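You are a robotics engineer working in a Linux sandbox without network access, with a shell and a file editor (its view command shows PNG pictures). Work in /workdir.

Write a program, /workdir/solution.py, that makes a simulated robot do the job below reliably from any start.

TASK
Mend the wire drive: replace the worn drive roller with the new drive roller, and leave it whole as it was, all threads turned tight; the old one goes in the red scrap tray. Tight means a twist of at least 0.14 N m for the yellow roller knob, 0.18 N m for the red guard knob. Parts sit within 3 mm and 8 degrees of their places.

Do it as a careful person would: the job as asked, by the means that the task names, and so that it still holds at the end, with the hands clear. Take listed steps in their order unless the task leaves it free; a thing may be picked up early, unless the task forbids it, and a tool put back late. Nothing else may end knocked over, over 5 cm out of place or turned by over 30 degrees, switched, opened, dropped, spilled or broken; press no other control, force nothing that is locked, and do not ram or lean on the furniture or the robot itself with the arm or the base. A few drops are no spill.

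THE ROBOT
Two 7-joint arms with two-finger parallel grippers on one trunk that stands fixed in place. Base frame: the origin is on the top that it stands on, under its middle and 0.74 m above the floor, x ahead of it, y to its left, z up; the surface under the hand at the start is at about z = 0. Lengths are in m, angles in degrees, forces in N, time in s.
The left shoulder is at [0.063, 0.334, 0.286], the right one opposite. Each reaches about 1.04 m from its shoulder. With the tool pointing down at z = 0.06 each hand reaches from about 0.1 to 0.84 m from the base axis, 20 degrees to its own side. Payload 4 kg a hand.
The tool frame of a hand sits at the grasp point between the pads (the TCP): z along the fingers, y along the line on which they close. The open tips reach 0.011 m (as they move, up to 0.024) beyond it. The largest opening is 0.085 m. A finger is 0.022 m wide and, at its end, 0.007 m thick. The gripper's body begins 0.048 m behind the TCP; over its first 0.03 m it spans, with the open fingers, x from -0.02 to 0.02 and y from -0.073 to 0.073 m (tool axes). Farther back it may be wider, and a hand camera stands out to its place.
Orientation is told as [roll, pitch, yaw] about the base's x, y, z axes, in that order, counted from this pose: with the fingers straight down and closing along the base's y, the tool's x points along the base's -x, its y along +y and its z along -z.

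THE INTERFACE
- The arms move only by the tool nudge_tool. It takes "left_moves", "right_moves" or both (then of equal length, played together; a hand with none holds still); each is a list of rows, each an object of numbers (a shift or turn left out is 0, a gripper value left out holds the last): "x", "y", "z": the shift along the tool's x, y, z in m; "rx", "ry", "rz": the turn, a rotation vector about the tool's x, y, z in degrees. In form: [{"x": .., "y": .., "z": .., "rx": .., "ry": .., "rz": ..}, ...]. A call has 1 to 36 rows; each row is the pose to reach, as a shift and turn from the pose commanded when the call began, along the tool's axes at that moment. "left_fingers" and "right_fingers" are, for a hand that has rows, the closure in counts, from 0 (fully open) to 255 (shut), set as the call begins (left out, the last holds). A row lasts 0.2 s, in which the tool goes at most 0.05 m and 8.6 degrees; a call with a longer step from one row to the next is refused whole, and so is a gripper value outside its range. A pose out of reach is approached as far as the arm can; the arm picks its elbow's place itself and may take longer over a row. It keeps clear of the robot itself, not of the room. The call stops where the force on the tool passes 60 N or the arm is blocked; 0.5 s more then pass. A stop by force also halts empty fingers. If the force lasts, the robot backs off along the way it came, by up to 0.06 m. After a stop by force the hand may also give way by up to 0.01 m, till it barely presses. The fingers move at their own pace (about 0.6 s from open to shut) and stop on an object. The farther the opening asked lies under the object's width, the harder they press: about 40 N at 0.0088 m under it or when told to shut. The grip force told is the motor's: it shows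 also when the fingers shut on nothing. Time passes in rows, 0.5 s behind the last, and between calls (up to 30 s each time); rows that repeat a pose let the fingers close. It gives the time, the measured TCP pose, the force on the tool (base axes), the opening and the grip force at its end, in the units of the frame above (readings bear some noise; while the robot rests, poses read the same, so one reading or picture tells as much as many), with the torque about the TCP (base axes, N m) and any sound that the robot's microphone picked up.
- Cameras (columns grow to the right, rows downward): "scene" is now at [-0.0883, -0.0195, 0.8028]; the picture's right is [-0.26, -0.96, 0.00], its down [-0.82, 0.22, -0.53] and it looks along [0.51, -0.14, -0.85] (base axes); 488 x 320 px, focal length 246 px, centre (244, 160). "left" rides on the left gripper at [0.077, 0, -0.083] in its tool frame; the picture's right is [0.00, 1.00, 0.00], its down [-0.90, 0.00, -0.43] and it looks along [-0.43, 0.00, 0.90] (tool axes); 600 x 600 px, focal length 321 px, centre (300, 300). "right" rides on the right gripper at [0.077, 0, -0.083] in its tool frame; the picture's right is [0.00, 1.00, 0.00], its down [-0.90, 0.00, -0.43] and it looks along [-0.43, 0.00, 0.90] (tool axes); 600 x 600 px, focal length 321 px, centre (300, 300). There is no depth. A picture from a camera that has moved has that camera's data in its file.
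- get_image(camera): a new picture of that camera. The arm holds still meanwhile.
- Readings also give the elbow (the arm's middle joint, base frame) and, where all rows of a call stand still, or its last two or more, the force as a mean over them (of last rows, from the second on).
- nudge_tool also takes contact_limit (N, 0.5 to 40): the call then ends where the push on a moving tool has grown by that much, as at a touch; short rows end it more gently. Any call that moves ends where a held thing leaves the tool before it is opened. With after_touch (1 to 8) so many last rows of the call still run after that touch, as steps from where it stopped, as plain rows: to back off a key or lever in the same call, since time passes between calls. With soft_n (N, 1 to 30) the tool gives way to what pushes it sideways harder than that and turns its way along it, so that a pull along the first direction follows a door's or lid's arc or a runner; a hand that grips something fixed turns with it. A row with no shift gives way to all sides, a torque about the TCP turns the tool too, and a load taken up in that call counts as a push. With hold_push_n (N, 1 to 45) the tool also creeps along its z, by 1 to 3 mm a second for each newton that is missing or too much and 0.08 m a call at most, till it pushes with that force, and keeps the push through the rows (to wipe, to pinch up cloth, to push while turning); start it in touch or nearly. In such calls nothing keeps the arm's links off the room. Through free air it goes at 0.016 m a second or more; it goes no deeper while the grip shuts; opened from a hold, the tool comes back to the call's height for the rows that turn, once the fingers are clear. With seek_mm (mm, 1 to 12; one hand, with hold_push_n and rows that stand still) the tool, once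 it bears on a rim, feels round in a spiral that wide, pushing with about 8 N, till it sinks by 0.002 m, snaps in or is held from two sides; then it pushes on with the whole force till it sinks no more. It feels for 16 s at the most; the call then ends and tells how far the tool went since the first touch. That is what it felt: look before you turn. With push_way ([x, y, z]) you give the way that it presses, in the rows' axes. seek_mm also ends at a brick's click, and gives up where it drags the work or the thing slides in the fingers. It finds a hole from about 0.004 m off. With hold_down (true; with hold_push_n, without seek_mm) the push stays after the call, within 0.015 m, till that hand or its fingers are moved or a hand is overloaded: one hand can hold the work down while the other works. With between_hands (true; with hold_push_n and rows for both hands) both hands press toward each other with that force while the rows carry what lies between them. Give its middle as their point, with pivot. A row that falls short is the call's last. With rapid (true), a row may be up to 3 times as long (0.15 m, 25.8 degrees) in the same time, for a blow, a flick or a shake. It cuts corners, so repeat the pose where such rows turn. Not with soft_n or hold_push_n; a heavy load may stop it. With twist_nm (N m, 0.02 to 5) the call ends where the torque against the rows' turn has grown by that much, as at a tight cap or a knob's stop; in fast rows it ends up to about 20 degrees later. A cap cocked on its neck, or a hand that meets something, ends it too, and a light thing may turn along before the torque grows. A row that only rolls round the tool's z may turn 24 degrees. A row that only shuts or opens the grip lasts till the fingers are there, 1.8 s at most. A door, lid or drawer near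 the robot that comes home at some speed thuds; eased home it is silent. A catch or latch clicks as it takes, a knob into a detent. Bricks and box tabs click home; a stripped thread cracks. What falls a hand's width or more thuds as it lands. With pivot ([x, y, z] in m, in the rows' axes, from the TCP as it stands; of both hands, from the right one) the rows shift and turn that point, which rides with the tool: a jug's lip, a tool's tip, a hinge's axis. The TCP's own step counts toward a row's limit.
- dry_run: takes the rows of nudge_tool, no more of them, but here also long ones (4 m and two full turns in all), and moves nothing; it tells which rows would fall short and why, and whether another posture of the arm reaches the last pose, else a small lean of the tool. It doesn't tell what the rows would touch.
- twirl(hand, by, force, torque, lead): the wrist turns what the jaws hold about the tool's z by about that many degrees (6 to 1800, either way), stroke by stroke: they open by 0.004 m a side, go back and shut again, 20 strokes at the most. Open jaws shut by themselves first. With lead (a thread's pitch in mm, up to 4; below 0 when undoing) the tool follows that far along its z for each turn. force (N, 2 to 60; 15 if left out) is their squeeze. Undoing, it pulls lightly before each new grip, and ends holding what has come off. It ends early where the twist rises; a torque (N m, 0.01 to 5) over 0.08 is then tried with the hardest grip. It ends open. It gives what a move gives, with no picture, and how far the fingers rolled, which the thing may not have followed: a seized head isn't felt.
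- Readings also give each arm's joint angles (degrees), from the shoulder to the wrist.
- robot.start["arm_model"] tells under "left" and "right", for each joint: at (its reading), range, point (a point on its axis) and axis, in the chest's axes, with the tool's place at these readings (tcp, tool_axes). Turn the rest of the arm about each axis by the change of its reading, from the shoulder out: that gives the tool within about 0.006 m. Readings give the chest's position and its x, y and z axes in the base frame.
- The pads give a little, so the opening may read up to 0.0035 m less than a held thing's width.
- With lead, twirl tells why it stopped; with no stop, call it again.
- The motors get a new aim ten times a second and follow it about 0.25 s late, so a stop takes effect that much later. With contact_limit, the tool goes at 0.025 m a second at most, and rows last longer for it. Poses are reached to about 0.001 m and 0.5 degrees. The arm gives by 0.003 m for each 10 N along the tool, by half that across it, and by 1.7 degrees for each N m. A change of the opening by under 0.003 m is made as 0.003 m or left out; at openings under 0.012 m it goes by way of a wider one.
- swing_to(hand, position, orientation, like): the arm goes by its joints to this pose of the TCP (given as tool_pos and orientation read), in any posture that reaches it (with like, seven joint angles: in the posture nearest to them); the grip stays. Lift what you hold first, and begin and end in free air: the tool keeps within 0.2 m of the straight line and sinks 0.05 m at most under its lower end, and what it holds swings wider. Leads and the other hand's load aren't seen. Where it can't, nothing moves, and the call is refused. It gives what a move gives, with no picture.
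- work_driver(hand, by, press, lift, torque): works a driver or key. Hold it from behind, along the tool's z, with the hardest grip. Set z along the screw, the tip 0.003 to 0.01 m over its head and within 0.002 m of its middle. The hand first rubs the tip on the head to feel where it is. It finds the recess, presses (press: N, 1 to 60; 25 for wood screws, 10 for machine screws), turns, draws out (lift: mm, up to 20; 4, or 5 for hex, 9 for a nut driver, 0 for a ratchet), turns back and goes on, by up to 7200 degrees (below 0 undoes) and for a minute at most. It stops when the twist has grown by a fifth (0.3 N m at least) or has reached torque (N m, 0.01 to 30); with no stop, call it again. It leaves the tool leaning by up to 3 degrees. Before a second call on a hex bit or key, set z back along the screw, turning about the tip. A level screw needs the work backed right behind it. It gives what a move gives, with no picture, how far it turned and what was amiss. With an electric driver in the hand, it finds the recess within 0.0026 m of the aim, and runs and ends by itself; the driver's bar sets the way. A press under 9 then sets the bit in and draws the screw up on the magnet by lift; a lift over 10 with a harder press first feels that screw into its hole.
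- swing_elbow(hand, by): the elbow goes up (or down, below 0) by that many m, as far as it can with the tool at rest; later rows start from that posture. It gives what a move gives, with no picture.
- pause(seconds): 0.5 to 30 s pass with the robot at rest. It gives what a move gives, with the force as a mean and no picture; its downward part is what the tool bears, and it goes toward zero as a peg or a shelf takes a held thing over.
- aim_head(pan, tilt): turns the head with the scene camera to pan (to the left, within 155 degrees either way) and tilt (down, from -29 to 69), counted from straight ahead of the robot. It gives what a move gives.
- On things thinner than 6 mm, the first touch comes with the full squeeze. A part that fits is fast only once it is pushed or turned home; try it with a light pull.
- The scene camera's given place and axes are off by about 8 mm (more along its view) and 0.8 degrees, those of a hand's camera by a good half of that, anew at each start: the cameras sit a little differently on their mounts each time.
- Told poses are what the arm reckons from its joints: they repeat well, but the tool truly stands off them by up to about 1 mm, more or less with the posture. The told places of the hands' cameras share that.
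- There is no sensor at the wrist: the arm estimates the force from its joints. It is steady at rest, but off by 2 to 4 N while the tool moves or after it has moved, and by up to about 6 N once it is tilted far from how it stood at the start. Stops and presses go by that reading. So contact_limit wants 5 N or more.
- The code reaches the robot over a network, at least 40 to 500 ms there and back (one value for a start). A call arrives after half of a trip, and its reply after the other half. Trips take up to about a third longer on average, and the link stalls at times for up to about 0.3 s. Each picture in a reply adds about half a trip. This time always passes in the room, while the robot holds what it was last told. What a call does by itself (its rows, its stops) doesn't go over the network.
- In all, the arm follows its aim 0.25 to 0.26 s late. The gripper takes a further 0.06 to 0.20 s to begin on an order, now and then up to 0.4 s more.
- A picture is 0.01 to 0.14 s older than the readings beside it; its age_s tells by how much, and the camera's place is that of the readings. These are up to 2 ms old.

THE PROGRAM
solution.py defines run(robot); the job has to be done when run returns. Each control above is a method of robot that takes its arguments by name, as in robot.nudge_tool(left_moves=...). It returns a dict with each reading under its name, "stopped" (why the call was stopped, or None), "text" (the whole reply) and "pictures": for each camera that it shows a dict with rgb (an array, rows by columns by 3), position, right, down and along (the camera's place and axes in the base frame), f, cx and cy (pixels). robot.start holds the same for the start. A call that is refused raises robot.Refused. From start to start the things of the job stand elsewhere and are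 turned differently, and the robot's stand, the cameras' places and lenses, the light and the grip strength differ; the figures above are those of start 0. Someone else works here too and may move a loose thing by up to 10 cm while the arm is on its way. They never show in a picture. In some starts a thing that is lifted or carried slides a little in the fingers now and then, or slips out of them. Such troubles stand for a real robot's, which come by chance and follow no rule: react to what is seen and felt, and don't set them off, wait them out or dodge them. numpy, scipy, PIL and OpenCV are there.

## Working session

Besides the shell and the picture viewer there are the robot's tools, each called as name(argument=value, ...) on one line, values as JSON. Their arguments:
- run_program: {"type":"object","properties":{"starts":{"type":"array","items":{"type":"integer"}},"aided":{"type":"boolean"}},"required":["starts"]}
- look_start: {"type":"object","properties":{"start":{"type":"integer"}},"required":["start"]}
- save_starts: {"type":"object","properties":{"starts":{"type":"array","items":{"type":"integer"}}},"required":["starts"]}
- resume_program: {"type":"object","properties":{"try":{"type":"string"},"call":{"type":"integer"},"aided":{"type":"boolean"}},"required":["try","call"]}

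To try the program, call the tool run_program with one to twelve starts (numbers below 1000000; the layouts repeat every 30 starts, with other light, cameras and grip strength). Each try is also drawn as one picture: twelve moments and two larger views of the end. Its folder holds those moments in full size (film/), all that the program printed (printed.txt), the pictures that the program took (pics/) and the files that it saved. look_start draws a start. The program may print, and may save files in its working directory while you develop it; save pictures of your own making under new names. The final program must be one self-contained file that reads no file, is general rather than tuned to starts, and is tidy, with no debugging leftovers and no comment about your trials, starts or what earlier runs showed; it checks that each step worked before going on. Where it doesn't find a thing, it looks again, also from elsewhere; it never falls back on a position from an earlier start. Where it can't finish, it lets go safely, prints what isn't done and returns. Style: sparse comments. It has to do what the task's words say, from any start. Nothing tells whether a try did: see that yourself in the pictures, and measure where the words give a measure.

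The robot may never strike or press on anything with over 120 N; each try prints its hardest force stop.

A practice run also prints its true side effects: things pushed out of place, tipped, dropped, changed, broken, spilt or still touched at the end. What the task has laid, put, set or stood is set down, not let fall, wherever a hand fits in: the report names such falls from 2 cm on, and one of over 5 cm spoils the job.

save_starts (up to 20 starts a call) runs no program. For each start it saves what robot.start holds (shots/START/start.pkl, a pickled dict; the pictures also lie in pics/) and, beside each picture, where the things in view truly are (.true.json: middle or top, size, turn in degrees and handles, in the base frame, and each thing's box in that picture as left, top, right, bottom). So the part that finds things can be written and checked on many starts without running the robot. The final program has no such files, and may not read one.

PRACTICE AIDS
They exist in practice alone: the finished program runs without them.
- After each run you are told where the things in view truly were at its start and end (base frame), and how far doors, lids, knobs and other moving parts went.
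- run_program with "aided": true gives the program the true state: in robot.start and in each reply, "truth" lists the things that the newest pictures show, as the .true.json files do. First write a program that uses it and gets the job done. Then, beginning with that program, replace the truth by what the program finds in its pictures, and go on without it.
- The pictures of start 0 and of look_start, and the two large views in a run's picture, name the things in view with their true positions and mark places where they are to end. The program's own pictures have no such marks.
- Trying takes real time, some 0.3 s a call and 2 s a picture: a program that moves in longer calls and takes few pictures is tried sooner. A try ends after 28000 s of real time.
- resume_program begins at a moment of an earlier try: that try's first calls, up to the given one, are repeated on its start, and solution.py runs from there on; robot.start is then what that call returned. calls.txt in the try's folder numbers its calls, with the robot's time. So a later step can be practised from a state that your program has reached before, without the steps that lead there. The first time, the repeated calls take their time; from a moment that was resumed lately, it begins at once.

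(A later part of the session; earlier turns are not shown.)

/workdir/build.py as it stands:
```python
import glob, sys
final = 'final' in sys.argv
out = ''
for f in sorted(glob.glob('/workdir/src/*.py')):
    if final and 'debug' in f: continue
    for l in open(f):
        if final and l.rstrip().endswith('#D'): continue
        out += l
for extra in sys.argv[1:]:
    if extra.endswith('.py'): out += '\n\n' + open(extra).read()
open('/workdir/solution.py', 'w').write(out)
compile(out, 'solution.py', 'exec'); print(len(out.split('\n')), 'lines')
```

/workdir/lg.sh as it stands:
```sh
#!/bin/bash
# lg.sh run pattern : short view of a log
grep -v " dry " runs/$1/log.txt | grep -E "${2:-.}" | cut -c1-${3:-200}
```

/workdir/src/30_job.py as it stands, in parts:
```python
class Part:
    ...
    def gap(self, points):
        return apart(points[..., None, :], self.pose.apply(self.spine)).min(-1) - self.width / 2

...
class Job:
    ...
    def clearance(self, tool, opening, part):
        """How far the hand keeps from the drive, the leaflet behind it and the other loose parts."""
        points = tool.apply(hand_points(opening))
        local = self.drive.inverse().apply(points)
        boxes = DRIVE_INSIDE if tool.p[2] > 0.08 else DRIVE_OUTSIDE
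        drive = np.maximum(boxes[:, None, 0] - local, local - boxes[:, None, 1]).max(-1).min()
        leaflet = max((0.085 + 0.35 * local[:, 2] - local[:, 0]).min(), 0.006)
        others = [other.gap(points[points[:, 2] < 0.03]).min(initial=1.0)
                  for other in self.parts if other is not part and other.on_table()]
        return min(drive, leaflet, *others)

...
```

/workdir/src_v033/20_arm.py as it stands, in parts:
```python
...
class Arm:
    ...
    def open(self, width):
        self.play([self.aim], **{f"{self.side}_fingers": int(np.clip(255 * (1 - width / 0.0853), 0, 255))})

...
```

```bash
cd /workdir; ./lg.sh 039_start3 " T |pick|hold|spot|drag" 170 | awk '$1>360' | head -24; grep " dry " runs/039_start3/log.txt | awk '$1>370 && $1<400' | cut -c1-220; echo; ./lg.sh 039_start149 "." 190 | awk '$1>=461 && $1<=466' | head; grep " dry " runs/039_start149/log.txt | awk '$1>461 && $1<466' | cut -c1-200 | head -5
```

```text
  370.6 spot the Guard ((0.960 [ 0.2255  0.0821 -0.    ] -89.619) (0.510 [ 0.2252  0.1332 -0.    ] -89.755))
  372.8 spot the Guard ((0.940 [ 0.2258  0.0823 -0.    ] -89.666) (0.480 [ 0.2261  0.0312 -0.    ] -89.631))
  374.4 spot the Guard ((0.960 [ 0.2255  0.0822 -0.    ] -89.649) (0.540 [ 0.2252  0.1333 -0.    ] -89.650))
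  374.4 pick the guard ([225.48  82.19  23.  ] 0.351 0.000 0.074)
  380.1 hold the guard [-0.26 -0.06 23.7 ] 89.761 0.891
  382.5 T fail there is no place for the guard
  388.4 pick the guard ([225.48  82.19  23.  ] 0.351 0.000 0.075)
  393.8 hold the guard [-0.59 -0.35 23.1 ] 90.316 0.161
  396.4 T fail there is no place for the guard
  402.8 spot the Knob ((0.890 [ 0.3105 -0.0143 -0.    ] -2.654))
  404.8 spot the Knob ((0.960 [ 0.3103 -0.0142 -0.    ] -0.009))
  406.1 spot the Knob ((0.940 [ 0.3103 -0.0142 -0.    ] -0.038))
  406.1 pick the red knob ([310.32 -14.21  27.  ] -74.930 0.000 0.025)
  413.6 spot the Knob ((0.940 [ 0.3104 -0.014  -0.    ] -0.023))
  415.5 spot the Knob ((0.960 [ 0.3104 -0.0142 -0.    ] 0.037))
  416.9 spot the Knob ((0.950 [ 0.3104 -0.0141 -0.    ] -0.006))
  416.9 pick the red knob ([310.44 -14.13  27.  ] -44.930 0.000 0.009)
  424.9 spot the Knob ((0.980 [ 0.3104 -0.0142 -0.    ] 0.019))
  426.9 spot the Knob ((0.960 [ 0.3102 -0.0142 -0.    ] 0.006))
  428.3 spot the Knob ((0.960 [ 0.3104 -0.0143 -0.    ] 0.001))
  428.3 pick the red knob ([310.41 -14.31  27.  ] -104.930 0.000 0.003)
  436.7 spot the Knob ((0.980 [ 0.3107 -0.0141  0.    ] -0.007))
  438.6 spot the Knob ((0.840 [ 0.3107 -0.0141  0.    ] 0.183))
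  440.0 spot the Knob ((0.830 [ 0.3106 -0.0141 -0.    ] 0.155))
  382.5 dry [ 0.1865 -0.1652  0.024 ] -90.000 right hand would fall short: row 8 (row 8: joint 4 at its end (1 is at the shoulder); short by 0.069 m and 0.0 degrees; no clear posture reaches the last pose from here; it d
  383.8 dry [0.2255 0.0822 0.023 ] 0.351 every row is in reach
  396.4 dry [ 0.1865 -0.1652  0.0246] -90.000 right hand would fall short: row 8 (row 8: joint 4 at its end (1 is at the shoulder); short by 0.069 m and 0.0 degrees; no clear posture reaches the last pose from here; it d
  397.5 dry [ 0.3102 -0.0143  0.027 ] -74.930 every row is in reach

  461.0     r [0.2933, -0.1159, 0.2101] [0.0, 0.0, 0.3] F [0.3, 2.2, 0.3] Tz 0.02 w 0.0851 J (24 10 -21 117 4 55 133) 
  461.0   pic 35 (new:[329,85,6],0,0 cle:[291,-115,6],-89,0 yel:[375,-115,97],-90,0 red:[283,45,9],-4,0 wor:[375,-115,82],-90,0)
  461.0 resting ((0.810 [ 291.34 -114.08    1.29] 2 1) (0.810 [ 291.34 -114.08    1.28] 2 1) (0.810 [ 291.34 -114.07    1.28] 2 1))
  461.0 located: the guard [ 291.34 -114.08    0.  ] 1.603 0.000 False
  461.0 T placed [ 0.2913 -0.1141  0.    ] 1.603
  465.7     r [0.2933, -0.1159, 0.2101] [0.0, 0.0, 0.3] F [0.4, 2.1, 0.4] Tz 0.02 w 0.0725 J (24 10 -21 117 4 55 133) 
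  465.7 drag the guard [-27.78  41.57   0.  ] 0.281 0.000
  465.7 dry [ 0.2636 -0.0725  0.024 ] 0.281 every row is in reach
```

```bash
cd /workdir && python - <<'EOF'
s=open('src/30_job.py').read()
a="others = [other.gap(points[points[:, 2] < 0.03]).min(initial=1.0)"
assert s.count(a)==1
s=s.replace(a,"others = [other.gap(points[points[:, 2] < 2 * other.middle]).min(initial=1.0)")
open('src/30_job.py','w').write(s)
EOF
python build.py && rm -rf src_v040 && cp -r src src_v040; cat slips.py | head -30; cat troubles.py | head -30
```

```text
1310 lines
import sys,re,numpy as np
for run in sys.argv[1:]:
    L=open(run+'/log.txt').read().split('\n'); R=[]
    for i,l in enumerate(L):
        w=l.split()
        if len(w)>2 and w[1]=='r':
            n=[float(x) for x in re.findall(r'-?\d+\.\d*',l)]
            R.append((n[0],np.array(n[1:4])*1e3,n[11],n[6]))
            if 'left the tool' in l or (n[11]<.02 and R[-2][2]>.025):
                k=len(R)-2
                while k>0 and abs(R[k][2]-R[k-1][2])<.004: k-=1
                path=sum(np.linalg.norm(R[j+1][1]-R[j][1]) for j in range(k,len(R)-1))
                nxt=next((m for m in L[i:] if ' pic ' in m),''); key='cle' if R[-2][2]>.05 else 'wor' if R[k][1][2]>50 else 'new'
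                m=re.search(key+r':\S+',nxt)
                if R[-2][2]>.025: print(run[5:],n[0],'from',R[k][1].astype(int),'at',R[-1][1].astype(int),'path %d t %.1f'%(path,n[0]-R[k][0]),'pic',nxt.split()[2] if nxt else '',m and m.group(0))
import sys,re,numpy as np
for run in sys.argv[1:]:
    last={}; out=[]; P=None; w_=1; lastP=None
    for l in open(run+'/log.txt'):
        w=l.split()
        if len(w)<3: continue
        if w[1]=='r':
            n=[float(x) for x in re.findall(r'-?\d+\.\d*',l)]; P=np.array(n[1:4])*1e3; w_=n[11]
            if 'left the tool' in l: out.append('%d SLIP z=%d'%(n[0],P[2]))
        if w[1]=='pic':
            for k,x,y,z,yaw,t in re.findall(r'(\w+):\[(-?\d+),(-?\d+),(-?\d+)\],(-?\d+),(\d+)',l):
                p=np.array([x,y,z],float)
                if k in last and p[2]<15 and last[k][0][2]<15 and np.linalg.norm(p-last[k][0])>12:
                    out.append('%s MOVED %s %s->%s tool %s->%s'%(w[0],k,last[k][0][:2].astype(int),p[:2].astype(int),(last[k][1]-last[k][0]).astype(int),(P-last[k][0]).astype(int)))
                if int(t)>8 and (k not in last or last[k][2]<=8): out.append('%s TILT %s %s %s'%(w[0],k,p,t))
                last[k]=(p,P,int(t))
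    print(run[5:],' ; '.join(out))
```

run_program(starts=[184,187,190,196,199,200,202,203,204,206,207,208])

```text
start 184: the program ran to its end; ended at 1372 s after 368 calls; force stops 0; side effects: none; picture: runs/040_start184/film.png
truly, at the start (base frame, m): new drive roller middle [0.228, -0.032, 0.006], turned 135.0 degrees; clear roller guard middle [0.375, -0.115, 0.108], turned -90.0 degrees; yellow roller knob middle [0.375, -0.115, 0.097], turned -90.0 degrees; red guard knob middle [0.375, -0.06, 0.122], turned -90.0 degrees; worn drive roller middle [0.375, -0.115, 0.082], turned -90.0 degrees; red scrap tray top [0.35, -0.34, 0.004], turned -90.0 degrees; drive leaflet middle [0.567, -0.091, 0.133], turned -78.0 degrees; red scrap tray middle [0.35, -0.34, 0.015], turned -90.0 degrees; mains rocker middle [0.445, 0.205, 0.017], turned -110.0 degrees; blue pointer knob middle [0.367, 0.205, 0.011], turned -130.0 degrees
truly, at the end (base frame, m): new drive roller middle [0.375, -0.115, 0.082], turned -179.0 degrees; clear roller guard middle [0.375, -0.115, 0.108], turned -90.0 degrees; yellow roller knob middle [0.375, -0.115, 0.097], turned 75.0 degrees; red guard knob middle [0.375, -0.06, 0.123], turned 57.0 degrees; worn drive roller middle [0.363, -0.338, 0.01], turned -90.0 degrees; red scrap tray top [0.35, -0.34, 0.004], turned -90.0 degrees; drive leaflet middle [0.567, -0.091, 0.133], turned -78.0 degrees; blue pointer knob middle [0.367, 0.205, 0.011], turned -130.0 degrees; mains rocker middle [0.445, 0.205, 0.017], turned -110.0 degrees; red cable socket middle [0.29, 0.205, 0.017], turned -90.0 degrees; red scrap tray middle [0.35, -0.34, 0.015], turned -90.0 degrees; panel leaflet middle [0.629, 0.465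, 0.133], turned -90.0 degrees; green lamp lens middle [0.375, 0.28, 0.019], turned -90.0 degrees; yellow lamp lens middle [0.42, 0.28, 0.019], turned -90.0 degrees
The yellow knob took a twist of 0.57 N m.
The red knob took a twist of 0.34 N m.
Done: the new roller is fitted, both knobs are tight and the worn roller is in the tray.

start 187: the program ran to its end; ended at 1264 s after 377 calls; force stops 0; side effects: none; picture: runs/040_start187/film.png
truly, at the start (base frame, m): new drive roller middle [0.292, -0.094, 0.006], turned -164.0 degrees; clear roller guard middle [0.375, -0.165, 0.108], turned -90.0 degrees; yellow roller knob middle [0.375, -0.165, 0.097], turned -90.0 degrees; red guard knob middle [0.375, -0.11, 0.122], turned -90.0 degrees; worn drive roller middle [0.375, -0.165, 0.082], turned -90.0 degrees; red scrap tray top [0.35, -0.39, 0.004], turned -90.0 degrees; drive leaflet middle [0.597, -0.201, 0.133], turned -95.0 degrees; mains rocker middle [0.445, 0.155, 0.017], turned -110.0 degrees; blue pointer knob middle [0.367, 0.155, 0.011], turned -130.0 degrees; red scrap tray middle [0.35, -0.39, 0.015], turned -90.0 degrees; yellow lamp lens middle [0.42, 0.23, 0.019], turned -90.0 degrees; green lamp lens middle [0.375, 0.23, 0.019], turned -90.0 degrees; red cable socket middle [0.29, 0.155, 0.017], turned -90.0 degrees
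truly, at the end (base frame, m): new drive roller middle [0.375, -0.165, 0.082], turned -180.0 degrees; clear roller guard middle [0.375, -0.165, 0.108], turned -91.0 degrees; yellow roller knob middle [0.375, -0.165, 0.097], turned 75.0 degrees; red guard knob middle [0.375, -0.11, 0.123], turned 61.0 degrees; worn drive roller middle [0.36, -0.389, 0.01], turned -90.0 degrees; red scrap tray top [0.35, -0.39, 0.004], turned -90.0 degrees; drive leaflet middle [0.597, -0.201, 0.133], turned -95.0 degrees; blue pointer knob middle [0.367, 0.155, 0.011], turned -130.0 degrees; mains rocker middle [0.445, 0.155, 0.017], turned -110.0 degrees; red cable socket middle [0.29, 0.155, 0.017], turned -90.0 degrees; red scrap tray middle [0.35, -0.39, 0.015], turned -90.0 degrees; panel leaflet middle [0.629, 0.415, 0.133], turned -90.0 degrees; green lamp lens middle [0.375, 0.23, 0.019], turned -90.0 degrees; yellow lamp lens middle [0.42, 0.23, 0.019], turned -90.0 degrees
The yellow knob took a twist of 0.63 N m.
The red knob took a twist of 0.32 N m.
Done: the new roller is fitted, both knobs are tight and the worn roller is in the tray.

start 190: the program ran to its end; ended at 1304 s after 369 calls; force stops 0; side effects: none; picture: runs/040_start190/film.png
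truly, at the start (base frame, m): new drive roller middle [0.192, -0.15, 0.006], turned 137.0 degrees; clear roller guard middle [0.375, -0.165, 0.108], turned -90.0 degrees; yellow roller knob middle [0.375, -0.165, 0.097], turned -90.0 degrees; red guard knob middle [0.375, -0.11, 0.122], turned -90.0 degrees; worn drive roller middle [0.375, -0.165, 0.082], turned -90.0 degrees; red scrap tray top [0.35, -0.39, 0.004], turned -90.0 degrees; drive leaflet middle [0.584, -0.186, 0.133], turned -87.0 degrees; mains rocker middle [0.445, 0.155, 0.017], turned -110.0 degrees; red scrap tray middle [0.35, -0.39, 0.015], turned -90.0 degrees; blue pointer knob middle [0.367, 0.155, 0.011], turned -130.0 degrees; yellow lamp lens middle [0.42, 0.23, 0.019], turned -90.0 degrees; red cable socket middle [0.29, 0.155, 0.017], turned -90.0 degrees; green lamp lens middle [0.375, 0.23, 0.019], turned -90.0 degrees
truly, at the end (base frame, m): new drive roller middle [0.375, -0.165, 0.082], turned -180.0 degrees; clear roller guard middle [0.375, -0.165, 0.108], turned -90.0 degrees; yellow roller knob middle [0.375, -0.165, 0.097], turned 89.0 degrees; red guard knob middle [0.375, -0.11, 0.123], turned 55.0 degrees; worn drive roller middle [0.363, -0.391, 0.01], turned -90.0 degrees; red scrap tray top [0.35, -0.39, 0.004], turned -90.0 degrees; drive leaflet middle [0.584, -0.186, 0.133], turned -87.0 degrees; blue pointer knob middle [0.367, 0.155, 0.011], turned -130.0 degrees; mains rocker middle [0.445, 0.155, 0.017], turned -110.0 degrees; red cable socket middle [0.29, 0.155, 0.017], turned -90.0 degrees; red scrap tray middle [0.35, -0.39, 0.015], turned -90.0 degrees; panel leaflet middle [0.629, 0.415, 0.133], turned -90.0 degrees; green lamp lens middle [0.375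, 0.23, 0.019], turned -90.0 degrees; panel fuse middle [0.33, 0.23, 0.023], turned 180.0 degrees; yellow lamp lens middle [0.42, 0.23, 0.019], turned -90.0 degrees
The yellow knob took a twist of 0.61 N m.
The red knob took a twist of 0.43 N m.
Done: the new roller is fitted, both knobs are tight and the worn roller is in the tray.

start 196: the program ran to its end; ended at 1229 s after 379 calls; force stops 0; side effects: none; picture: runs/040_start196/film.png
truly, at the start (base frame, m): new drive roller middle [0.188, -0.032, 0.006], turned -53.0 degrees; clear roller guard middle [0.275, -0.165, 0.108], turned -90.0 degrees; yellow roller knob middle [0.275, -0.165, 0.097], turned -90.0 degrees; red guard knob middle [0.275, -0.11, 0.122], turned -90.0 degrees; worn drive roller middle [0.275, -0.165, 0.082], turned -90.0 degrees; red scrap tray top [0.25, -0.39, 0.004], turned -90.0 degrees; drive leaflet middle [0.476, -0.167, 0.133], turned -95.0 degrees; red scrap tray middle [0.25, -0.39, 0.015], turned -90.0 degrees; mains rocker middle [0.345, 0.155, 0.017], turned -110.0 degrees
truly, at the end (base frame, m): new drive roller middle [0.275, -0.165, 0.082], turned 0.0 degrees; clear roller guard middle [0.275, -0.165, 0.108], turned -90.0 degrees; yellow roller knob middle [0.275, -0.165, 0.097], turned -74.0 degrees; red guard knob middle [0.275, -0.11, 0.123], turned 64.0 degrees; worn drive roller middle [0.261, -0.393, 0.01], turned -89.0 degrees; red scrap tray top [0.25, -0.39, 0.004], turned -90.0 degrees; drive leaflet middle [0.476, -0.167, 0.133], turned -95.0 degrees; panel leaflet middle [0.529, 0.415, 0.133], turned -90.0 degrees; blue pointer knob middle [0.267, 0.155, 0.011], turned -130.0 degrees; mains rocker middle [0.345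, 0.155, 0.017], turned -110.0 degrees; red cable socket middle [0.19, 0.155, 0.017], turned -90.0 degrees; red scrap tray middle [0.25, -0.39, 0.015], turned -90.0 degrees; yellow lamp lens middle [0.32, 0.23, 0.019], turned -90.0 degrees
The yellow knob took a twist of 0.61 N m.
The red knob took a twist of 0.56 N m.
Done: the new roller is fitted, both knobs are tight and the worn roller is in the tray.

start 199: the program ran to its end; ended at 1306 s after 400 calls; force stops 0; side effects: none; picture: runs/040_start199/film.png
truly, at the start (base frame, m): new drive roller middle [0.259, -0.029, 0.006], turned 173.0 degrees; clear roller guard middle [0.275, -0.165, 0.108], turned -90.0 degrees; yellow roller knob middle [0.275, -0.165, 0.097], turned -90.0 degrees; red guard knob middle [0.275, -0.11, 0.122], turned -90.0 degrees; worn drive roller middle [0.275, -0.165, 0.082], turned -90.0 degrees; red scrap tray top [0.25, -0.39, 0.004], turned -90.0 degrees; drive leaflet middle [0.502, -0.221, 0.133], turned -97.0 degrees; red scrap tray middle [0.25, -0.39, 0.015], turned -90.0 degrees; mains rocker middle [0.345, 0.155, 0.017], turned -110.0 degrees
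truly, at the end (base frame, m): new drive roller middle [0.275, -0.165, 0.082], turned -91.0 degrees; clear roller guard middle [0.275, -0.165, 0.108], turned -91.0 degrees; yellow roller knob middle [0.275, -0.165, 0.097], turned 74.0 degrees; red guard knob middle [0.275, -0.11, 0.123], turned 27.0 degrees; worn drive roller middle [0.263, -0.389, 0.01], turned -90.0 degrees; red scrap tray top [0.251, -0.39, 0.004], turned -90.0 degrees; drive leaflet middle [0.502, -0.221, 0.133], turned -97.0 degrees; panel leaflet middle [0.529, 0.415, 0.133], turned -90.0 degrees; blue pointer knob middle [0.267, 0.155, 0.011], turned -130.0 degrees; mains rocker middle [0.345, 0.155, 0.017], turned -110.0 degrees; red cable socket middle [0.19, 0.155, 0.017], turned -90.0 degrees; red scrap tray middle [0.251, -0.39, 0.015], turned -90.0 degrees; green lamp lens middle [0.275, 0.23, 0.019], turned -90.0 degrees; yellow lamp lens middle [0.32, 0.23, 0.019], turned -90.0 degrees
The yellow knob took a twist of 0.56 N m.
  955.6 FAILURE the guard isn't seen on the table
  984.8 located the guard [99.85 41.12  0.  ] -0.783 0.000 False
The red knob took a twist of 0.42 N m.
Done: the new roller is fitted, both knobs are tight and the worn roller is in the tray.

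start 200: the program ran to its end; ended at 1396 s after 364 calls; force stops 0; side effects: none; picture: runs/040_start200/film.png
truly, at the start (base frame, m): new drive roller middle [0.172, -0.037, 0.006], turned 33.0 degrees; clear roller guard middle [0.325, -0.165, 0.108], turned -90.0 degrees; yellow roller knob middle [0.325, -0.165, 0.097], turned -90.0 degrees; red guard knob middle [0.325, -0.11, 0.122], turned -90.0 degrees; worn drive roller middle [0.325, -0.165, 0.082], turned -90.0 degrees; red scrap tray top [0.3, -0.39, 0.004], turned -90.0 degrees; drive leaflet middle [0.535, -0.183, 0.133], turned -89.0 degrees; mains rocker middle [0.395, 0.155, 0.017], turned -110.0 degrees; red scrap tray middle [0.3, -0.39, 0.015], turned -90.0 degrees; blue pointer knob middle [0.317, 0.155, 0.011], turned -130.0 degrees; yellow lamp lens middle [0.37, 0.23, 0.019], turned -90.0 degrees
truly, at the end (base frame, m): new drive roller middle [0.325, -0.166, 0.082], turned 91.0 degrees; clear roller guard middle [0.325, -0.165, 0.108], turned -90.0 degrees; yellow roller knob middle [0.325, -0.165, 0.097], turned 73.0 degrees; red guard knob middle [0.325, -0.11, 0.123], turned 59.0 degrees; worn drive roller middle [0.312, -0.39, 0.01], turned -90.0 degrees; red scrap tray top [0.3, -0.39, 0.004], turned -90.0 degrees; drive leaflet middle [0.535, -0.183, 0.133], turned -89.0 degrees; panel leaflet middle [0.579, 0.415, 0.133], turned -90.0 degrees; blue pointer knob middle [0.317, 0.155, 0.011], turned -130.0 degrees; mains rocker middle [0.395, 0.155, 0.017], turned -110.0 degrees; red cable socket middle [0.24, 0.155, 0.017], turned -90.0 degrees; red scrap tray middle [0.3, -0.39, 0.015], turned -90.0 degrees; green lamp lens middle [0.325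, 0.23, 0.019], turned -90.0 degrees; panel fuse middle [0.28, 0.23, 0.023], turned 180.0 degrees; yellow lamp lens middle [0.37, 0.23, 0.019], turned -90.0 degrees
The yellow knob took a twist of 0.64 N m.
The red knob took a twist of 0.34 N m.
Done: the new roller is fitted, both knobs are tight and the worn roller is in the tray.

start 202: the program ran to its end; ended at 1253 s after 367 calls; force stops 0; side effects: none; picture: runs/040_start202/film.png
truly, at the start (base frame, m): new drive roller middle [0.252, -0.006, 0.006], turned 68.0 degrees; clear roller guard middle [0.325, -0.115, 0.108], turned -90.0 degrees; yellow roller knob middle [0.325, -0.115, 0.097], turned -90.0 degrees; red guard knob middle [0.325, -0.06, 0.122], turned -90.0 degrees; worn drive roller middle [0.325, -0.115, 0.082], turned -90.0 degrees; red scrap tray top [0.3, -0.34, 0.004], turned -90.0 degrees; drive leaflet middle [0.56, -0.094, 0.133], turned -90.0 degrees; red scrap tray middle [0.3, -0.34, 0.015], turned -90.0 degrees; mains rocker middle [0.395, 0.205, 0.017], turned -110.0 degrees; blue pointer knob middle [0.317, 0.205, 0.011], turned -130.0 degrees
truly, at the end (base frame, m): new drive roller middle [0.325, -0.115, 0.082], turned 90.0 degrees; clear roller guard middle [0.325, -0.114, 0.108], turned -91.0 degrees; yellow roller knob middle [0.325, -0.115, 0.097], turned 14.0 degrees; red guard knob middle [0.325, -0.06, 0.123], turned 71.0 degrees; worn drive roller middle [0.312, -0.34, 0.01], turned -90.0 degrees; red scrap tray top [0.3, -0.34, 0.004], turned -90.0 degrees; drive leaflet middle [0.56, -0.094, 0.133], turned -90.0 degrees; panel leaflet middle [0.579, 0.465, 0.133], turned -90.0 degrees; blue pointer knob middle [0.317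, 0.205, 0.011], turned -130.0 degrees; mains rocker middle [0.395, 0.205, 0.017], turned -110.0 degrees; red cable socket middle [0.24, 0.205, 0.017], turned -90.0 degrees; red scrap tray middle [0.3, -0.34, 0.015], turned -90.0 degrees; yellow lamp lens middle [0.37, 0.28, 0.019], turned -90.0 degrees; green lamp lens middle [0.325, 0.28, 0.019], turned -90.0 degrees; panel fuse middle [0.28, 0.28, 0.023], turned 180.0 degrees
The yellow knob took a twist of 0.44 N m.
The red knob took a twist of 0.44 N m.
Done: the new roller is fitted, both knobs are tight and the worn roller is in the tray.

start 203: the program ran to its end; ended at 1251 s after 364 calls; force stops 0; side effects: none; picture: runs/040_start203/film.png
truly, at the start (base frame, m): new drive roller middle [0.183, 0.076, 0.006], turned -22.0 degrees; clear roller guard middle [0.325, -0.115, 0.108], turned -90.0 degrees; yellow roller knob middle [0.325, -0.115, 0.097], turned -90.0 degrees; red guard knob middle [0.325, -0.06, 0.122], turned -90.0 degrees; worn drive roller middle [0.325, -0.115, 0.082], turned -90.0 degrees; red scrap tray top [0.3, -0.34, 0.004], turned -90.0 degrees; drive leaflet middle [0.515, -0.058, 0.133], turned -79.0 degrees; red scrap tray middle [0.3, -0.34, 0.015], turned -90.0 degrees; mains rocker middle [0.395, 0.205, 0.017], turned -110.0 degrees; blue pointer knob middle [0.317, 0.205, 0.011], turned -130.0 degrees; yellow lamp lens middle [0.37, 0.28, 0.019], turned -90.0 degrees; green lamp lens middle [0.325, 0.28, 0.019], turned -90.0 degrees; red cable socket middle [0.24, 0.205, 0.017], turned -90.0 degrees; panel fuse middle [0.28, 0.28, 0.023], turned 180.0 degrees
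truly, at the end (base frame, m): new drive roller middle [0.325, -0.115, 0.082], turned 91.0 degrees; clear roller guard middle [0.325, -0.115, 0.108], turned -90.0 degrees; yellow roller knob middle [0.325, -0.115, 0.097], turned -104.0 degrees; red guard knob middle [0.325, -0.06, 0.123], turned 56.0 degrees; worn drive roller middle [0.313, -0.339, 0.01], turned -90.0 degrees; red scrap tray top [0.3, -0.34, 0.004], turned -90.0 degrees; drive leaflet middle [0.515, -0.058, 0.133], turned -79.0 degrees; panel leaflet middle [0.579, 0.465, 0.133], turned -90.0 degrees; blue pointer knob middle [0.317, 0.205, 0.011], turned -130.0 degrees; mains rocker middle [0.395, 0.205, 0.017], turned -110.0 degrees; red cable socket middle [0.24, 0.205, 0.017], turned -90.0 degrees; red scrap tray middle [0.3, -0.34, 0.015], turned -90.0 degrees; yellow lamp lens middle [0.37, 0.28, 0.019], turned -90.0 degrees; green lamp lens middle [0.325, 0.28, 0.019], turned -90.0 degrees; panel fuse middle [0.28, 0.28, 0.023], turned 180.0 degrees
The yellow knob took a twist of 0.51 N m.
The red knob took a twist of 0.44 N m.
Done: the new roller is fitted, both knobs are tight and the worn roller is in the tray.

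start 204: the program ran to its end; ended at 1243 s after 364 calls; force stops 0; side effects: none; picture: runs/040_start204/film.png
truly, at the start (base frame, m): new drive roller middle [0.296, -0.021, 0.006], turned 27.0 degrees; clear roller guard middle [0.375, -0.165, 0.108], turned -90.0 degrees; yellow roller knob middle [0.375, -0.165, 0.097], turned -90.0 degrees; red guard knob middle [0.375, -0.11, 0.122], turned -90.0 degrees; worn drive roller middle [0.375, -0.165, 0.082], turned -90.0 degrees; red scrap tray top [0.35, -0.39, 0.004], turned -90.0 degrees; drive leaflet middle [0.584, -0.179, 0.133], turned -89.0 degrees; mains rocker middle [0.445, 0.155, 0.017], turned -110.0 degrees; blue pointer knob middle [0.367, 0.155, 0.011], turned -130.0 degrees; red scrap tray middle [0.35, -0.39, 0.015], turned -90.0 degrees; yellow lamp lens middle [0.42, 0.23, 0.019], turned -90.0 degrees; green lamp lens middle [0.375, 0.23, 0.019], turned -90.0 degrees; red cable socket middle [0.29, 0.155, 0.017], turned -90.0 degrees
truly, at the end (base frame, m): new drive roller middle [0.375, -0.165, 0.082], turned 90.0 degrees; clear roller guard middle [0.375, -0.165, 0.108], turned -91.0 degrees; yellow roller knob middle [0.375, -0.165, 0.097], turned 75.0 degrees; red guard knob middle [0.375, -0.11, 0.123], turned 66.0 degrees; worn drive roller middle [0.363, -0.389, 0.01], turned -90.0 degrees; red scrap tray top [0.35, -0.39, 0.004], turned -90.0 degrees; drive leaflet middle [0.584, -0.179, 0.133], turned -89.0 degrees; blue pointer knob middle [0.367, 0.155, 0.011], turned -130.0 degrees; mains rocker middle [0.445, 0.155, 0.017], turned -110.0 degrees; red cable socket middle [0.29, 0.155, 0.017], turned -90.0 degrees; red scrap tray middle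 [0.35, -0.39, 0.015], turned -90.0 degrees; panel leaflet middle [0.629, 0.415, 0.133], turned -90.0 degrees; green lamp lens middle [0.375, 0.23, 0.019], turned -90.0 degrees; yellow lamp lens middle [0.42, 0.23, 0.019], turned -90.0 degrees
The yellow knob took a twist of 0.79 N m.
The red knob took a twist of 0.33 N m.
Done: the new roller is fitted, both knobs are tight and the worn roller is in the tray.

start 206: the program ran to its end; ended at 1192 s after 360 calls; force stops 0; side effects: none; picture: runs/040_start206/film.png
truly, at the start (base frame, m): new drive roller middle [0.366, 0.013, 0.006], turned 59.0 degrees; clear roller guard middle [0.325, -0.115, 0.108], turned -90.0 degrees; yellow roller knob middle [0.325, -0.115, 0.097], turned -90.0 degrees; red guard knob middle [0.325, -0.06, 0.122], turned -90.0 degrees; worn drive roller middle [0.325, -0.115, 0.082], turned -90.0 degrees; red scrap tray top [0.3, -0.34, 0.004], turned -90.0 degrees; drive leaflet middle [0.528, -0.138, 0.133], turned -85.0 degrees; red scrap tray middle [0.3, -0.34, 0.015], turned -90.0 degrees; mains rocker middle [0.395, 0.205, 0.017], turned -110.0 degrees; blue pointer knob middle [0.317, 0.205, 0.011], turned -130.0 degrees
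truly, at the end (base frame, m): new drive roller middle [0.325, -0.115, 0.082], turned -179.0 degrees; clear roller guard middle [0.325, -0.115, 0.108], turned -90.0 degrees; yellow roller knob middle [0.325, -0.115, 0.097], turned -105.0 degrees; red guard knob middle [0.325, -0.06, 0.123], turned 57.0 degrees; worn drive roller middle [0.311, -0.341, 0.01], turned -90.0 degrees; red scrap tray top [0.3, -0.34, 0.004], turned -90.0 degrees; drive leaflet middle [0.528, -0.138, 0.133], turned -85.0 degrees; panel leaflet middle [0.579, 0.465, 0.133], turned -90.0 degrees; blue pointer knob middle [0.317, 0.205, 0.011], turned -130.0 degrees; mains rocker middle [0.395, 0.205, 0.017], turned -110.0 degrees; red cable socket middle [0.24, 0.205, 0.017], turned -90.0 degrees; red scrap tray middle [0.3, -0.34, 0.015], turned -90.0 degrees; yellow lamp lens middle [0.37, 0.28, 0.019], turned -90.0 degrees; green lamp lens middle [0.325, 0.28, 0.019], turned -90.0 degrees; panel fuse middle [0.28, 0.28, 0.023], turned 180.0 degrees
The yellow knob took a twist of 0.46 N m.
The red knob took a twist of 0.35 N m.
Done: the new roller is fitted, both knobs are tight and the worn roller is in the tray.

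start 207: the program ran to its end; ended at 1116 s after 438 calls; force stops 0; side effects: none; picture: runs/040_start207/film.png
truly, at the start (base frame, m): new drive roller middle [0.238, -0.062, 0.006], turned -60.0 degrees; clear roller guard middle [0.375, -0.165, 0.108], turned -90.0 degrees; yellow roller knob middle [0.375, -0.165, 0.097], turned -90.0 degrees; red guard knob middle [0.375, -0.11, 0.122], turned -90.0 degrees; worn drive roller middle [0.375, -0.165, 0.082], turned -90.0 degrees; red scrap tray top [0.35, -0.39, 0.004], turned -90.0 degrees; drive leaflet middle [0.579, -0.12, 0.133], turned -88.0 degrees; red scrap tray middle [0.35, -0.39, 0.015], turned -90.0 degrees; mains rocker middle [0.445, 0.155, 0.017], turned -110.0 degrees; blue pointer knob middle [0.367, 0.155, 0.011], turned -130.0 degrees; red cable socket middle [0.29, 0.155, 0.017], turned -90.0 degrees; yellow lamp lens middle [0.42, 0.23, 0.019], turned -90.0 degrees
truly, at the end (base frame, m): new drive roller middle [0.238, -0.062, 0.006], turned -60.0 degrees; clear roller guard middle [0.375, -0.165, 0.108], turned -90.0 degrees; yellow roller knob middle [0.375, -0.165, 0.097], turned -90.0 degrees; red guard knob middle [0.437, -0.106, 0.022], turned 41.0 degrees; worn drive roller middle [0.375, -0.165, 0.082], turned -90.0 degrees; red scrap tray top [0.35, -0.39, 0.004], turned -90.0 degrees; drive leaflet middle [0.579, -0.12, 0.133], turned -88.0 degrees; red scrap tray middle [0.35, -0.39, 0.015], turned -90.0 degrees; panel leaflet middle [0.629, 0.415, 0.133], turned -90.0 degrees; green lamp lens middle [0.375, 0.23, 0.019], turned -90.0 degrees; panel fuse middle [0.33, 0.23, 0.023], turned 180.0 degrees; yellow lamp lens middle [0.42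, 0.23, 0.019], turned -90.0 degrees
  288.7 FAILURE the red knob slipped out of the fingers
  408.3 FAILURE the red knob wasn't found
  520.9 FAILURE the red knob wasn't found
  643.4 FAILURE the red knob wasn't found
  755.9 FAILURE the red knob wasn't found
  878.6 FAILURE the red knob wasn't found
  991.8 FAILURE the red knob wasn't found
 1114.6 FAILURE the red knob wasn't found
Stopped: the red knob wasn't found. Not done: take off the red knob; take off the guard; take off the yellow knob; scrap the worn roller; fit the new roller; screw the yellow knob tight; fit the guard; screw the red knob tight.

start 208: the program ran to its end; ended at 2137 s after 450 calls; force stops 0; side effects: none; picture: runs/040_start208/film.png
truly, at the start (base frame, m): new drive roller middle [0.317, 0.056, 0.006], turned 15.0 degrees; clear roller guard middle [0.325, -0.115, 0.108], turned -90.0 degrees; yellow roller knob middle [0.325, -0.115, 0.097], turned -90.0 degrees; red guard knob middle [0.325, -0.06, 0.122], turned -90.0 degrees; worn drive roller middle [0.325, -0.115, 0.082], turned -90.0 degrees; red scrap tray top [0.3, -0.34, 0.004], turned -90.0 degrees; drive leaflet middle [0.513, -0.084, 0.133], turned -82.0 degrees; red scrap tray middle [0.3, -0.34, 0.015], turned -90.0 degrees; mains rocker middle [0.395, 0.205, 0.017], turned -110.0 degrees
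truly, at the end (base frame, m): new drive roller middle [0.324, -0.115, 0.082], turned 90.0 degrees; clear roller guard middle [0.325, -0.115, 0.108], turned -90.0 degrees; yellow roller knob middle [0.325, -0.115, 0.097], turned -107.0 degrees; red guard knob middle [0.325, -0.06, 0.123], turned 9.0 degrees; worn drive roller middle [0.313, -0.34, 0.01], turned -90.0 degrees; red scrap tray top [0.3, -0.34, 0.004], turned -90.0 degrees; drive leaflet middle [0.513, -0.084, 0.133], turned -82.0 degrees; panel leaflet middle [0.579, 0.465, 0.133], turned -90.0 degrees; blue pointer knob middle [0.317, 0.205, 0.011], turned -130.0 degrees; mains rocker middle [0.395, 0.205, 0.017], turned -110.0 degrees; red cable socket middle [0.24, 0.205, 0.017], turned -90.0 degrees; red scrap tray middle [0.3, -0.34, 0.015], turned -90.0 degrees; yellow lamp lens middle [0.37, 0.28, 0.019], turned -90.0 degrees; green lamp lens middle [0.325, 0.28, 0.019], turned -90.0 degrees; panel fuse middle [0.28, 0.28, 0.023], turned 180.0 degrees
  709.0 FAILURE the arm didn't get there (None)
  728.9 located the yellow knob [ 325.6  -116.55   88.  ] 0.075 0.000 True
 1249.2 FAILURE the yellow knob didn't come off
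 1274.2 located the yellow knob [ 325.6  -116.55   88.  ] 0.075 0.000 True
The yellow knob took a twist of 0.46 N m.
The red knob took a twist of 0.34 N m.
Done: the new roller is fitted, both knobs are tight and the worn roller is in the tray.
```

```bash
cd /workdir; ./lg.sh 040_start207 "." 230 | awk '$1>=255 && $1<=292' | tail -12; ./lg.sh 040_start207 "resting" 150 | head -5; echo; ./lg.sh 040_start208 "." 250 | awk '$1>=560 && $1<=712' | tail -22
```

```text
  278.3     r [0.3748, -0.1102, 0.1519] [0.3, 0.2, 80.2] F [1.4, 1.6, -1.4] Tz 0.09 w 0.0269 J (-12 53 -84 110 56 74 170) fingers rolled: -260.0 | strokes: 2 | stopped: it has come off its thread and is still held
  279.2     r [0.3748, -0.1102, 0.1519] [0.2, 0.2, 80.2] F [1.3, 1.6, -1.4] Tz 0.09 w 0.0269 J (-12 53 -84 110 56 74 170) 
  279.2   pic 15 ()
  279.2 hold the red knob [ 0.33 -0.33 27.5 ] 279.728 0.905
  281.1     r [0.3749, -0.1104, 0.1668] [0.2, 0.2, 80.2] F [2.9, 1.6, -2.4] Tz 0.02 w 0.0269 J (-13 52 -86 108 54 76 171) 
  282.4     r [0.3747, -0.1103, 0.1675] [0.2, 0.3, 80.2] F [1.2, 1.1, -3.1] Tz -0.04 w 0.0269 J (-13 53 -87 108 55 77 170) 
  286.1     r [0.3637, -0.0398, 0.1678] [0.0, 0.0, -41.6] F [0.4, -0.2, 0.3] Tz 0.03 w 0.0 J (8 35 -54 102 33 60 64) heard: thud | stopped in row 16 (right hand): the held thing left the tool; the commanded pose is now the measure
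  287.4     r [0.3636, -0.0396, 0.1678] [0.0, 0.1, -41.5] F [-0.3, -0.8, -0.1] Tz 0.0 w 0.0 J (8 35 -54 102 33 60 64) 
  288.7     r [0.3636, -0.0396, 0.1678] [0.0, 0.1, -41.5] F [-0.4, -0.9, 0.1] Tz 0.01 w 0.0381 J (8 35 -54 102 33 60 64) 
  288.7 FAILURE the red knob slipped out of the fingers
  290.6     r [0.3636, -0.0397, 0.21] [0.0, 0.1, -41.5] F [-0.3, 0.0, -1.3] Tz 0.06 w 0.0381 J (6 32 -57 98 29 66 67) 
  291.9     r [0.3637, -0.0399, 0.2606] [0.1, 0.1, -41.5] F [1.4, 1.5, -1.6] Tz 0.02 w 0.0381 J (4 29 -60 93 26 73 70) 
  312.5 resting ((0.470 [513.16  30.4   49.41] 9 31) (0.420 [499.97  28.1   64.27] -81 70) (0.380 [500.62  26.18  63.14] -168 68))
  331.1 resting ((0.470 [546.76  24.22   3.59] 8 19) (0.430 [503.25  26.98  59.25] 48 63) (0.400 [502.87  26.15  60.73] -102 79))
  349.9 resting ((0.670 [441.87 145.78  21.19] -6 47) (0.510 [538.99  25.91  13.12] 3 20) (0.490 [521.47  31.64  63.57] 4 94))
  375.1 resting ((0.520 [530.74 -10.33 106.59] 1 68) (0.510 [530.26 -10.02 107.03] -58 69) (0.450 [538.37  -5.09  98.23] 136 44))
  393.4 resting ((0.520 [565.31 -11.1   76.37] -8 7) (0.470 [545.57  30.31   5.46] -9 18) (0.420 [529.23  -8.73 108.29] 43 72))

  673.1   pic 45 ()
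  673.1 hold the yellow knob [ 0.03 -0.2  27.6 ] -104.943 0.916
  676.0     r [0.2492, 0.0232, 0.0568] [0.0, -0.1, -75.0] F [0.3, -0.1, -0.7] Tz -0.15 w 0.0264 J (58 34 -4 114 5 32 39) 
  678.2     r [0.2493, 0.0222, 0.1682] [0.0, -0.1, -75.0] F [-0.1, 0.8, -0.9] Tz -0.13 w 0.0264 J (58 22 -5 107 2 51 41) 
  681.4     r [0.3259, -0.1158, 0.1411] [0.3, 0.0, -0.1] F [1.1, 0.8, 0.5] Tz 0.15 w 0.0264 J (24 19 -18 120 8 42 132) 
  681.4   pic 46 ()
  681.4 hold the yellow knob [-0.12 -0.14 27.6 ] -104.943 0.832
  683.3     r [0.326, -0.1154, 0.1303] [0.3, -0.1, 0.4] F [0.5, 0.3, 0.2] Tz 0.06 w 0.0264 J (25 21 -18 120 9 40 132) 
  683.3   pic 47 ()
  683.3 hold the yellow knob [-0.15 -0.23 27.6 ] -104.943 0.829
  685.3     r [0.3253, -0.115, 0.1265] [0.3, 0.0, 0.4] F [-0.3, -0.8, -0.2] Tz 0.1 w 0.0259 J (25 21 -17 121 10 39 132) stopped in row 4 (right hand): the force on the tool changed by as much as was asked; the commanded pose now lies on the row's lin
  686.7     r [0.3254, -0.1151, 0.1265] [0.2, 0.0, 0.4] F [-0.3, -1.1, -0.3] Tz 0.1 w 0.0259 J (25 21 -17 121 10 39 132) 
  686.7 slip_on the yellow knob 4.700
  704.3     r [0.3243, -0.1152, 0.1209] [0.1, -2.2, -0.6] F [-2.0, 1.8, 9.0] Tz -0.08 w 0.0259 J (26 21 -17 123 13 36 126) the right tool went since the first touch: [-0.0007, 0.0, -0.0008]
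  705.7     r [0.3244, -0.1152, 0.1209] [0.2, -2.0, -0.6] F [-2.6, 0.5, 14.5] Tz -0.09 w 0.0259 J (26 21 -18 123 13 36 127) 
  705.7 sought the yellow knob -0.900
  707.3     r [0.3244, -0.1152, 0.1208] [0.2, -2.0, -0.7] F [-0.1, 0.4, 0.3] Tz -0.05 w 0.0372 J (26 21 -18 123 13 36 127) 
  707.3   pic 48 ()
  707.3 rise the yellow knob [-0.11  0.12  6.43] 0.000 0.886
  709.0     r [0.3245, -0.1171, 0.1155] [0.0, 0.2, 0.3] F [-0.2, -0.4, -0.1] Tz -0.12 w 0.0372 J (24 23 -19 122 12 37 130) 
  709.0 FAILURE the arm didn't get there (None)
  712.0     r [0.3243, -0.1163, 0.2102] [-0.4, 0.4, 0.3] F [0.4, 0.8, -1.1] Tz -0.1 w 0.0372 J (20 13 -22 112 6 56 135) 
```

View /workdir/runs/040_start207/film.png

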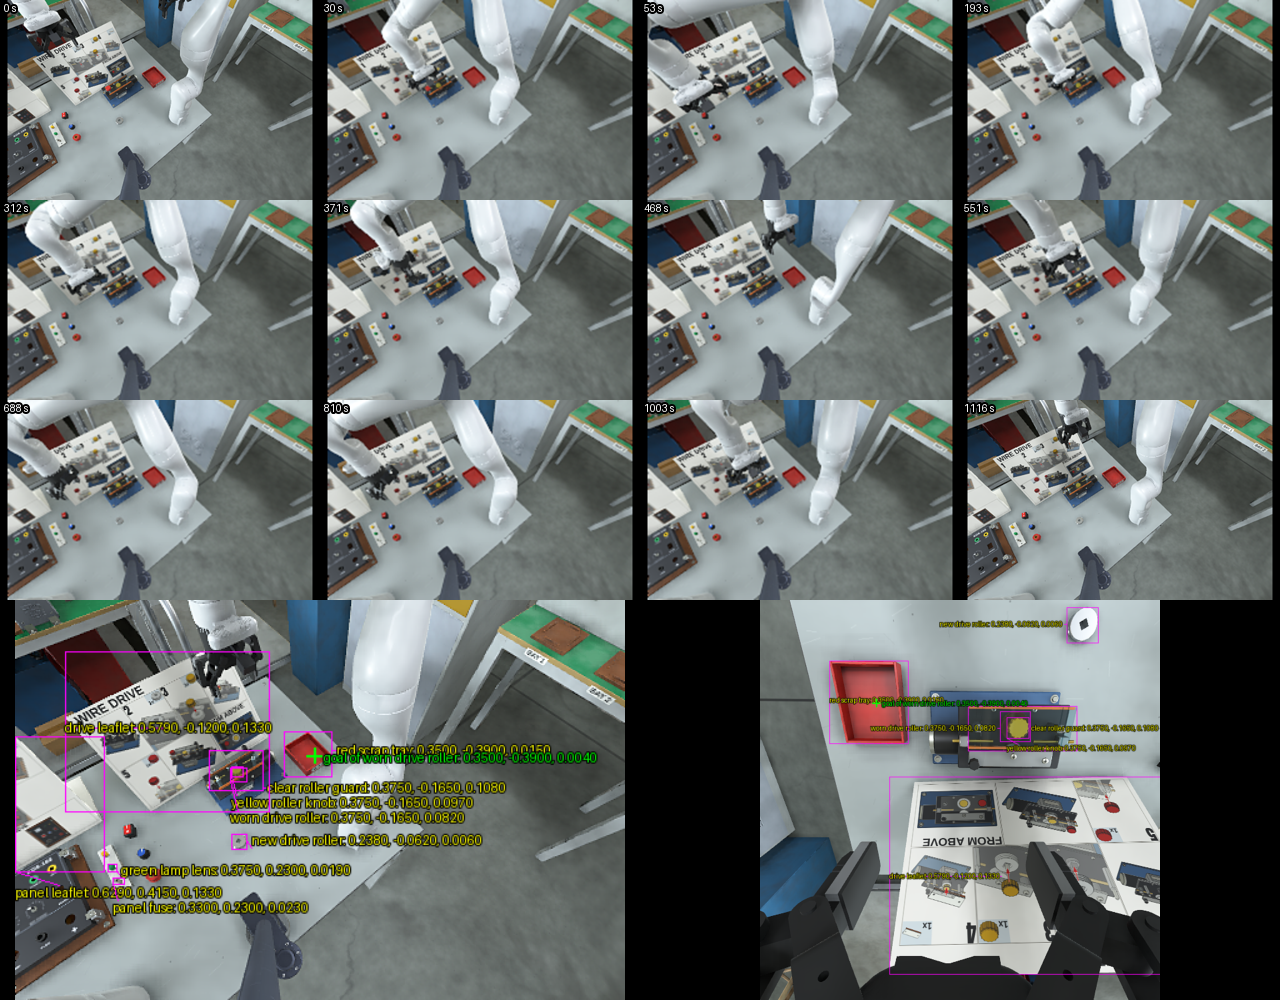

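```bash
cd /workdir && ./lg.sh 040_start208 "." 330 | awk '$1>=729 && $1<=1420' | grep -E "rolled|rise|FAIL|hold" | sed -E 's/F \[.*\] Tz/Tz/; s/J \([^)]*\)//' | cut -c1-190 | head -30; echo; for r in runs/040_* runs/034_*; do grep -v " dry " $r/log.txt | grep -A4 " sought " | grep -E "sought|   r " | sed -E 's/^ *[0-9.]+ +r \[[^,]*, [^,]*, ([0-9.]*)\].*F \[[^,]*, [^,]*, ([-0-9.]*)\].*/z\1 F\2/' | tr '\n' ' ' | cut -c1-230; echo; done | grep sought
```

```text
  738.3 rise the yellow knob [-0.07  0.29  5.74] -0.000 0.914
  780.0     r [0.3255, -0.1157, 0.1243] [0.3, -0.3, -47.8] Tz -0.08 w 0.0401  fingers rolled: -283.0 | strokes: 5 | stopped: it turns too hard, or the strokes slip, at about 0.54 N m
  780.0 rise the yellow knob [-0.16  0.02  6.31] 0.000 0.897
  824.7     r [0.3255, -0.1158, 0.1241] [0.4, -0.2, -46.7] Tz -0.11 w 0.0401  fingers rolled: -283.0 | strokes: 5 | stopped: it turns too hard, or the strokes slip, at about 0.54 N m
  824.7 rise the yellow knob [-0.15  0.03  6.42] 0.000 0.902
  870.3     r [0.3253, -0.1154, 0.1242] [0.0, -0.1, -20.3] Tz -0.15 w 0.0401  fingers rolled: -298.0 | strokes: 5 | stopped: it turns too hard, or the strokes slip, at about 0.54 N m
  870.3 rise the yellow knob [-0.13 -0.08  6.38] 0.000 0.893
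  943.8     r [0.3259, -0.1155, 0.1265] [0.0, -0.3, -0.6] Tz 0.07 w 0.0391  fingers rolled: -720.0 | strokes: 6
  943.8 rise the yellow knob [-0.12 -0.2   6.19] 0.000 0.889
 1019.1     r [0.3254, -0.1156, 0.1249] [0.2, 0.0, 174.2] Tz -0.17 w 0.0396  fingers rolled: -511.0 | strokes: 8 | stopped: it turns too hard, or the strokes slip, at about 0.55 N m
 1019.1 rise the yellow knob [-0.08  0.31  5.26] -0.000 0.896
 1060.5     r [0.3261, -0.1166, 0.1235] [0.5, -0.2, -46.4] Tz -0.15 w 0.0401  fingers rolled: -283.0 | strokes: 5 | stopped: it turns too hard, or the strokes slip, at about 0.54 N m
 1060.5 rise the yellow knob [-0.15  0.01  6.47] 0.000 0.886
 1130.5     r [0.3255, -0.1158, 0.1259] [0.2, 0.3, -27.7] Tz 0.07 w 0.0396  fingers rolled: -466.0 | strokes: 8 | stopped: it turns too hard, or the strokes slip, at about 0.56 N m
 1130.5 rise the yellow knob [-0.2  -0.08  6.24] 0.000 0.903
 1176.8     r [0.3251, -0.1153, 0.1239] [0.3, 0.2, -46.5] Tz 0.03 w 0.0401  fingers rolled: -283.0 | strokes: 5 | stopped: it turns too hard, or the strokes slip, at about 0.54 N m
 1176.8 rise the yellow knob [0.   0.19 6.34] 0.000 0.897
 1249.2     r [0.3257, -0.1155, 0.1283] [-0.2, -0.3, 0.6] Tz -0.15 w 0.0391  fingers rolled: -720.0 | strokes: 6
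 1249.2 FAILURE the yellow knob didn't come off
 1283.5 rise the yellow knob [-0.04  0.23  5.56] -0.000 0.908
 1353.4     r [0.3249, -0.1156, 0.1268] [-0.1, 0.0, -1.7] Tz -0.09 w 0.0396  fingers rolled: -720.0 | strokes: 6
 1353.4 rise the yellow knob [-0.14  0.01  6.41] 0.000 0.898

  739.5 sought the yellow knob -0.000 z0.1211 F1.3 z0.1212 F1.3 
  672.5 sought the yellow knob 0.197 z0.1211 F-0.6 z0.1221 F-1.0  1006.7 sought the red knob -3.884 z0.1431 F-0.7 z0.1473 F-0.8 
 1038.3 sought the red knob -0.800 z0.1463 F0.5 z0.1472 F-0.2 
  981.2 sought the red knob -0.300 z0.1468 F1.1 z0.1469 F0.9 
  689.6 sought the yellow knob 0.200 z0.1211 F-1.0 z0.1223 F-0.6  1052.5 sought the red knob -0.200 z0.1477 F-2.2 z0.147 F-0.4 
  675.4 sought the yellow knob -0.200 z0.1212 F0.3 z0.1211 F1.3 
  669.4 sought the yellow knob -0.300 z0.1206 F0.1 z0.1221 F-0.4   990.8 sought the red knob -0.294 z0.1467 F-0.6 z0.1467 F-0.5 
  643.6 sought the yellow knob -0.100 z0.1211 F-0.6 z0.1211 F-0.7 
  705.7 sought the yellow knob -0.900 z0.1208 F0.3 z0.1155 F-0.1 
  657.7 sought the yellow knob 0.027 z0.1226 F1.7 z0.1217 F1.1   958.7 sought the red knob -0.500 z0.1472 F0.1 z0.1472 F0.0 
  744.3 sought the yellow knob 0.100 z0.1215 F1.8 z0.1215 F1.7  1021.6 sought the red knob -0.101 z0.1474 F0.0 z0.1474 F0.0 
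  999.9 sought the red knob -0.600 z0.1459 F0.1 z0.147 F-0.6 
 1081.0 sought the red knob -0.801 z0.1468 F-0.1 z0.147 F0.1 
```

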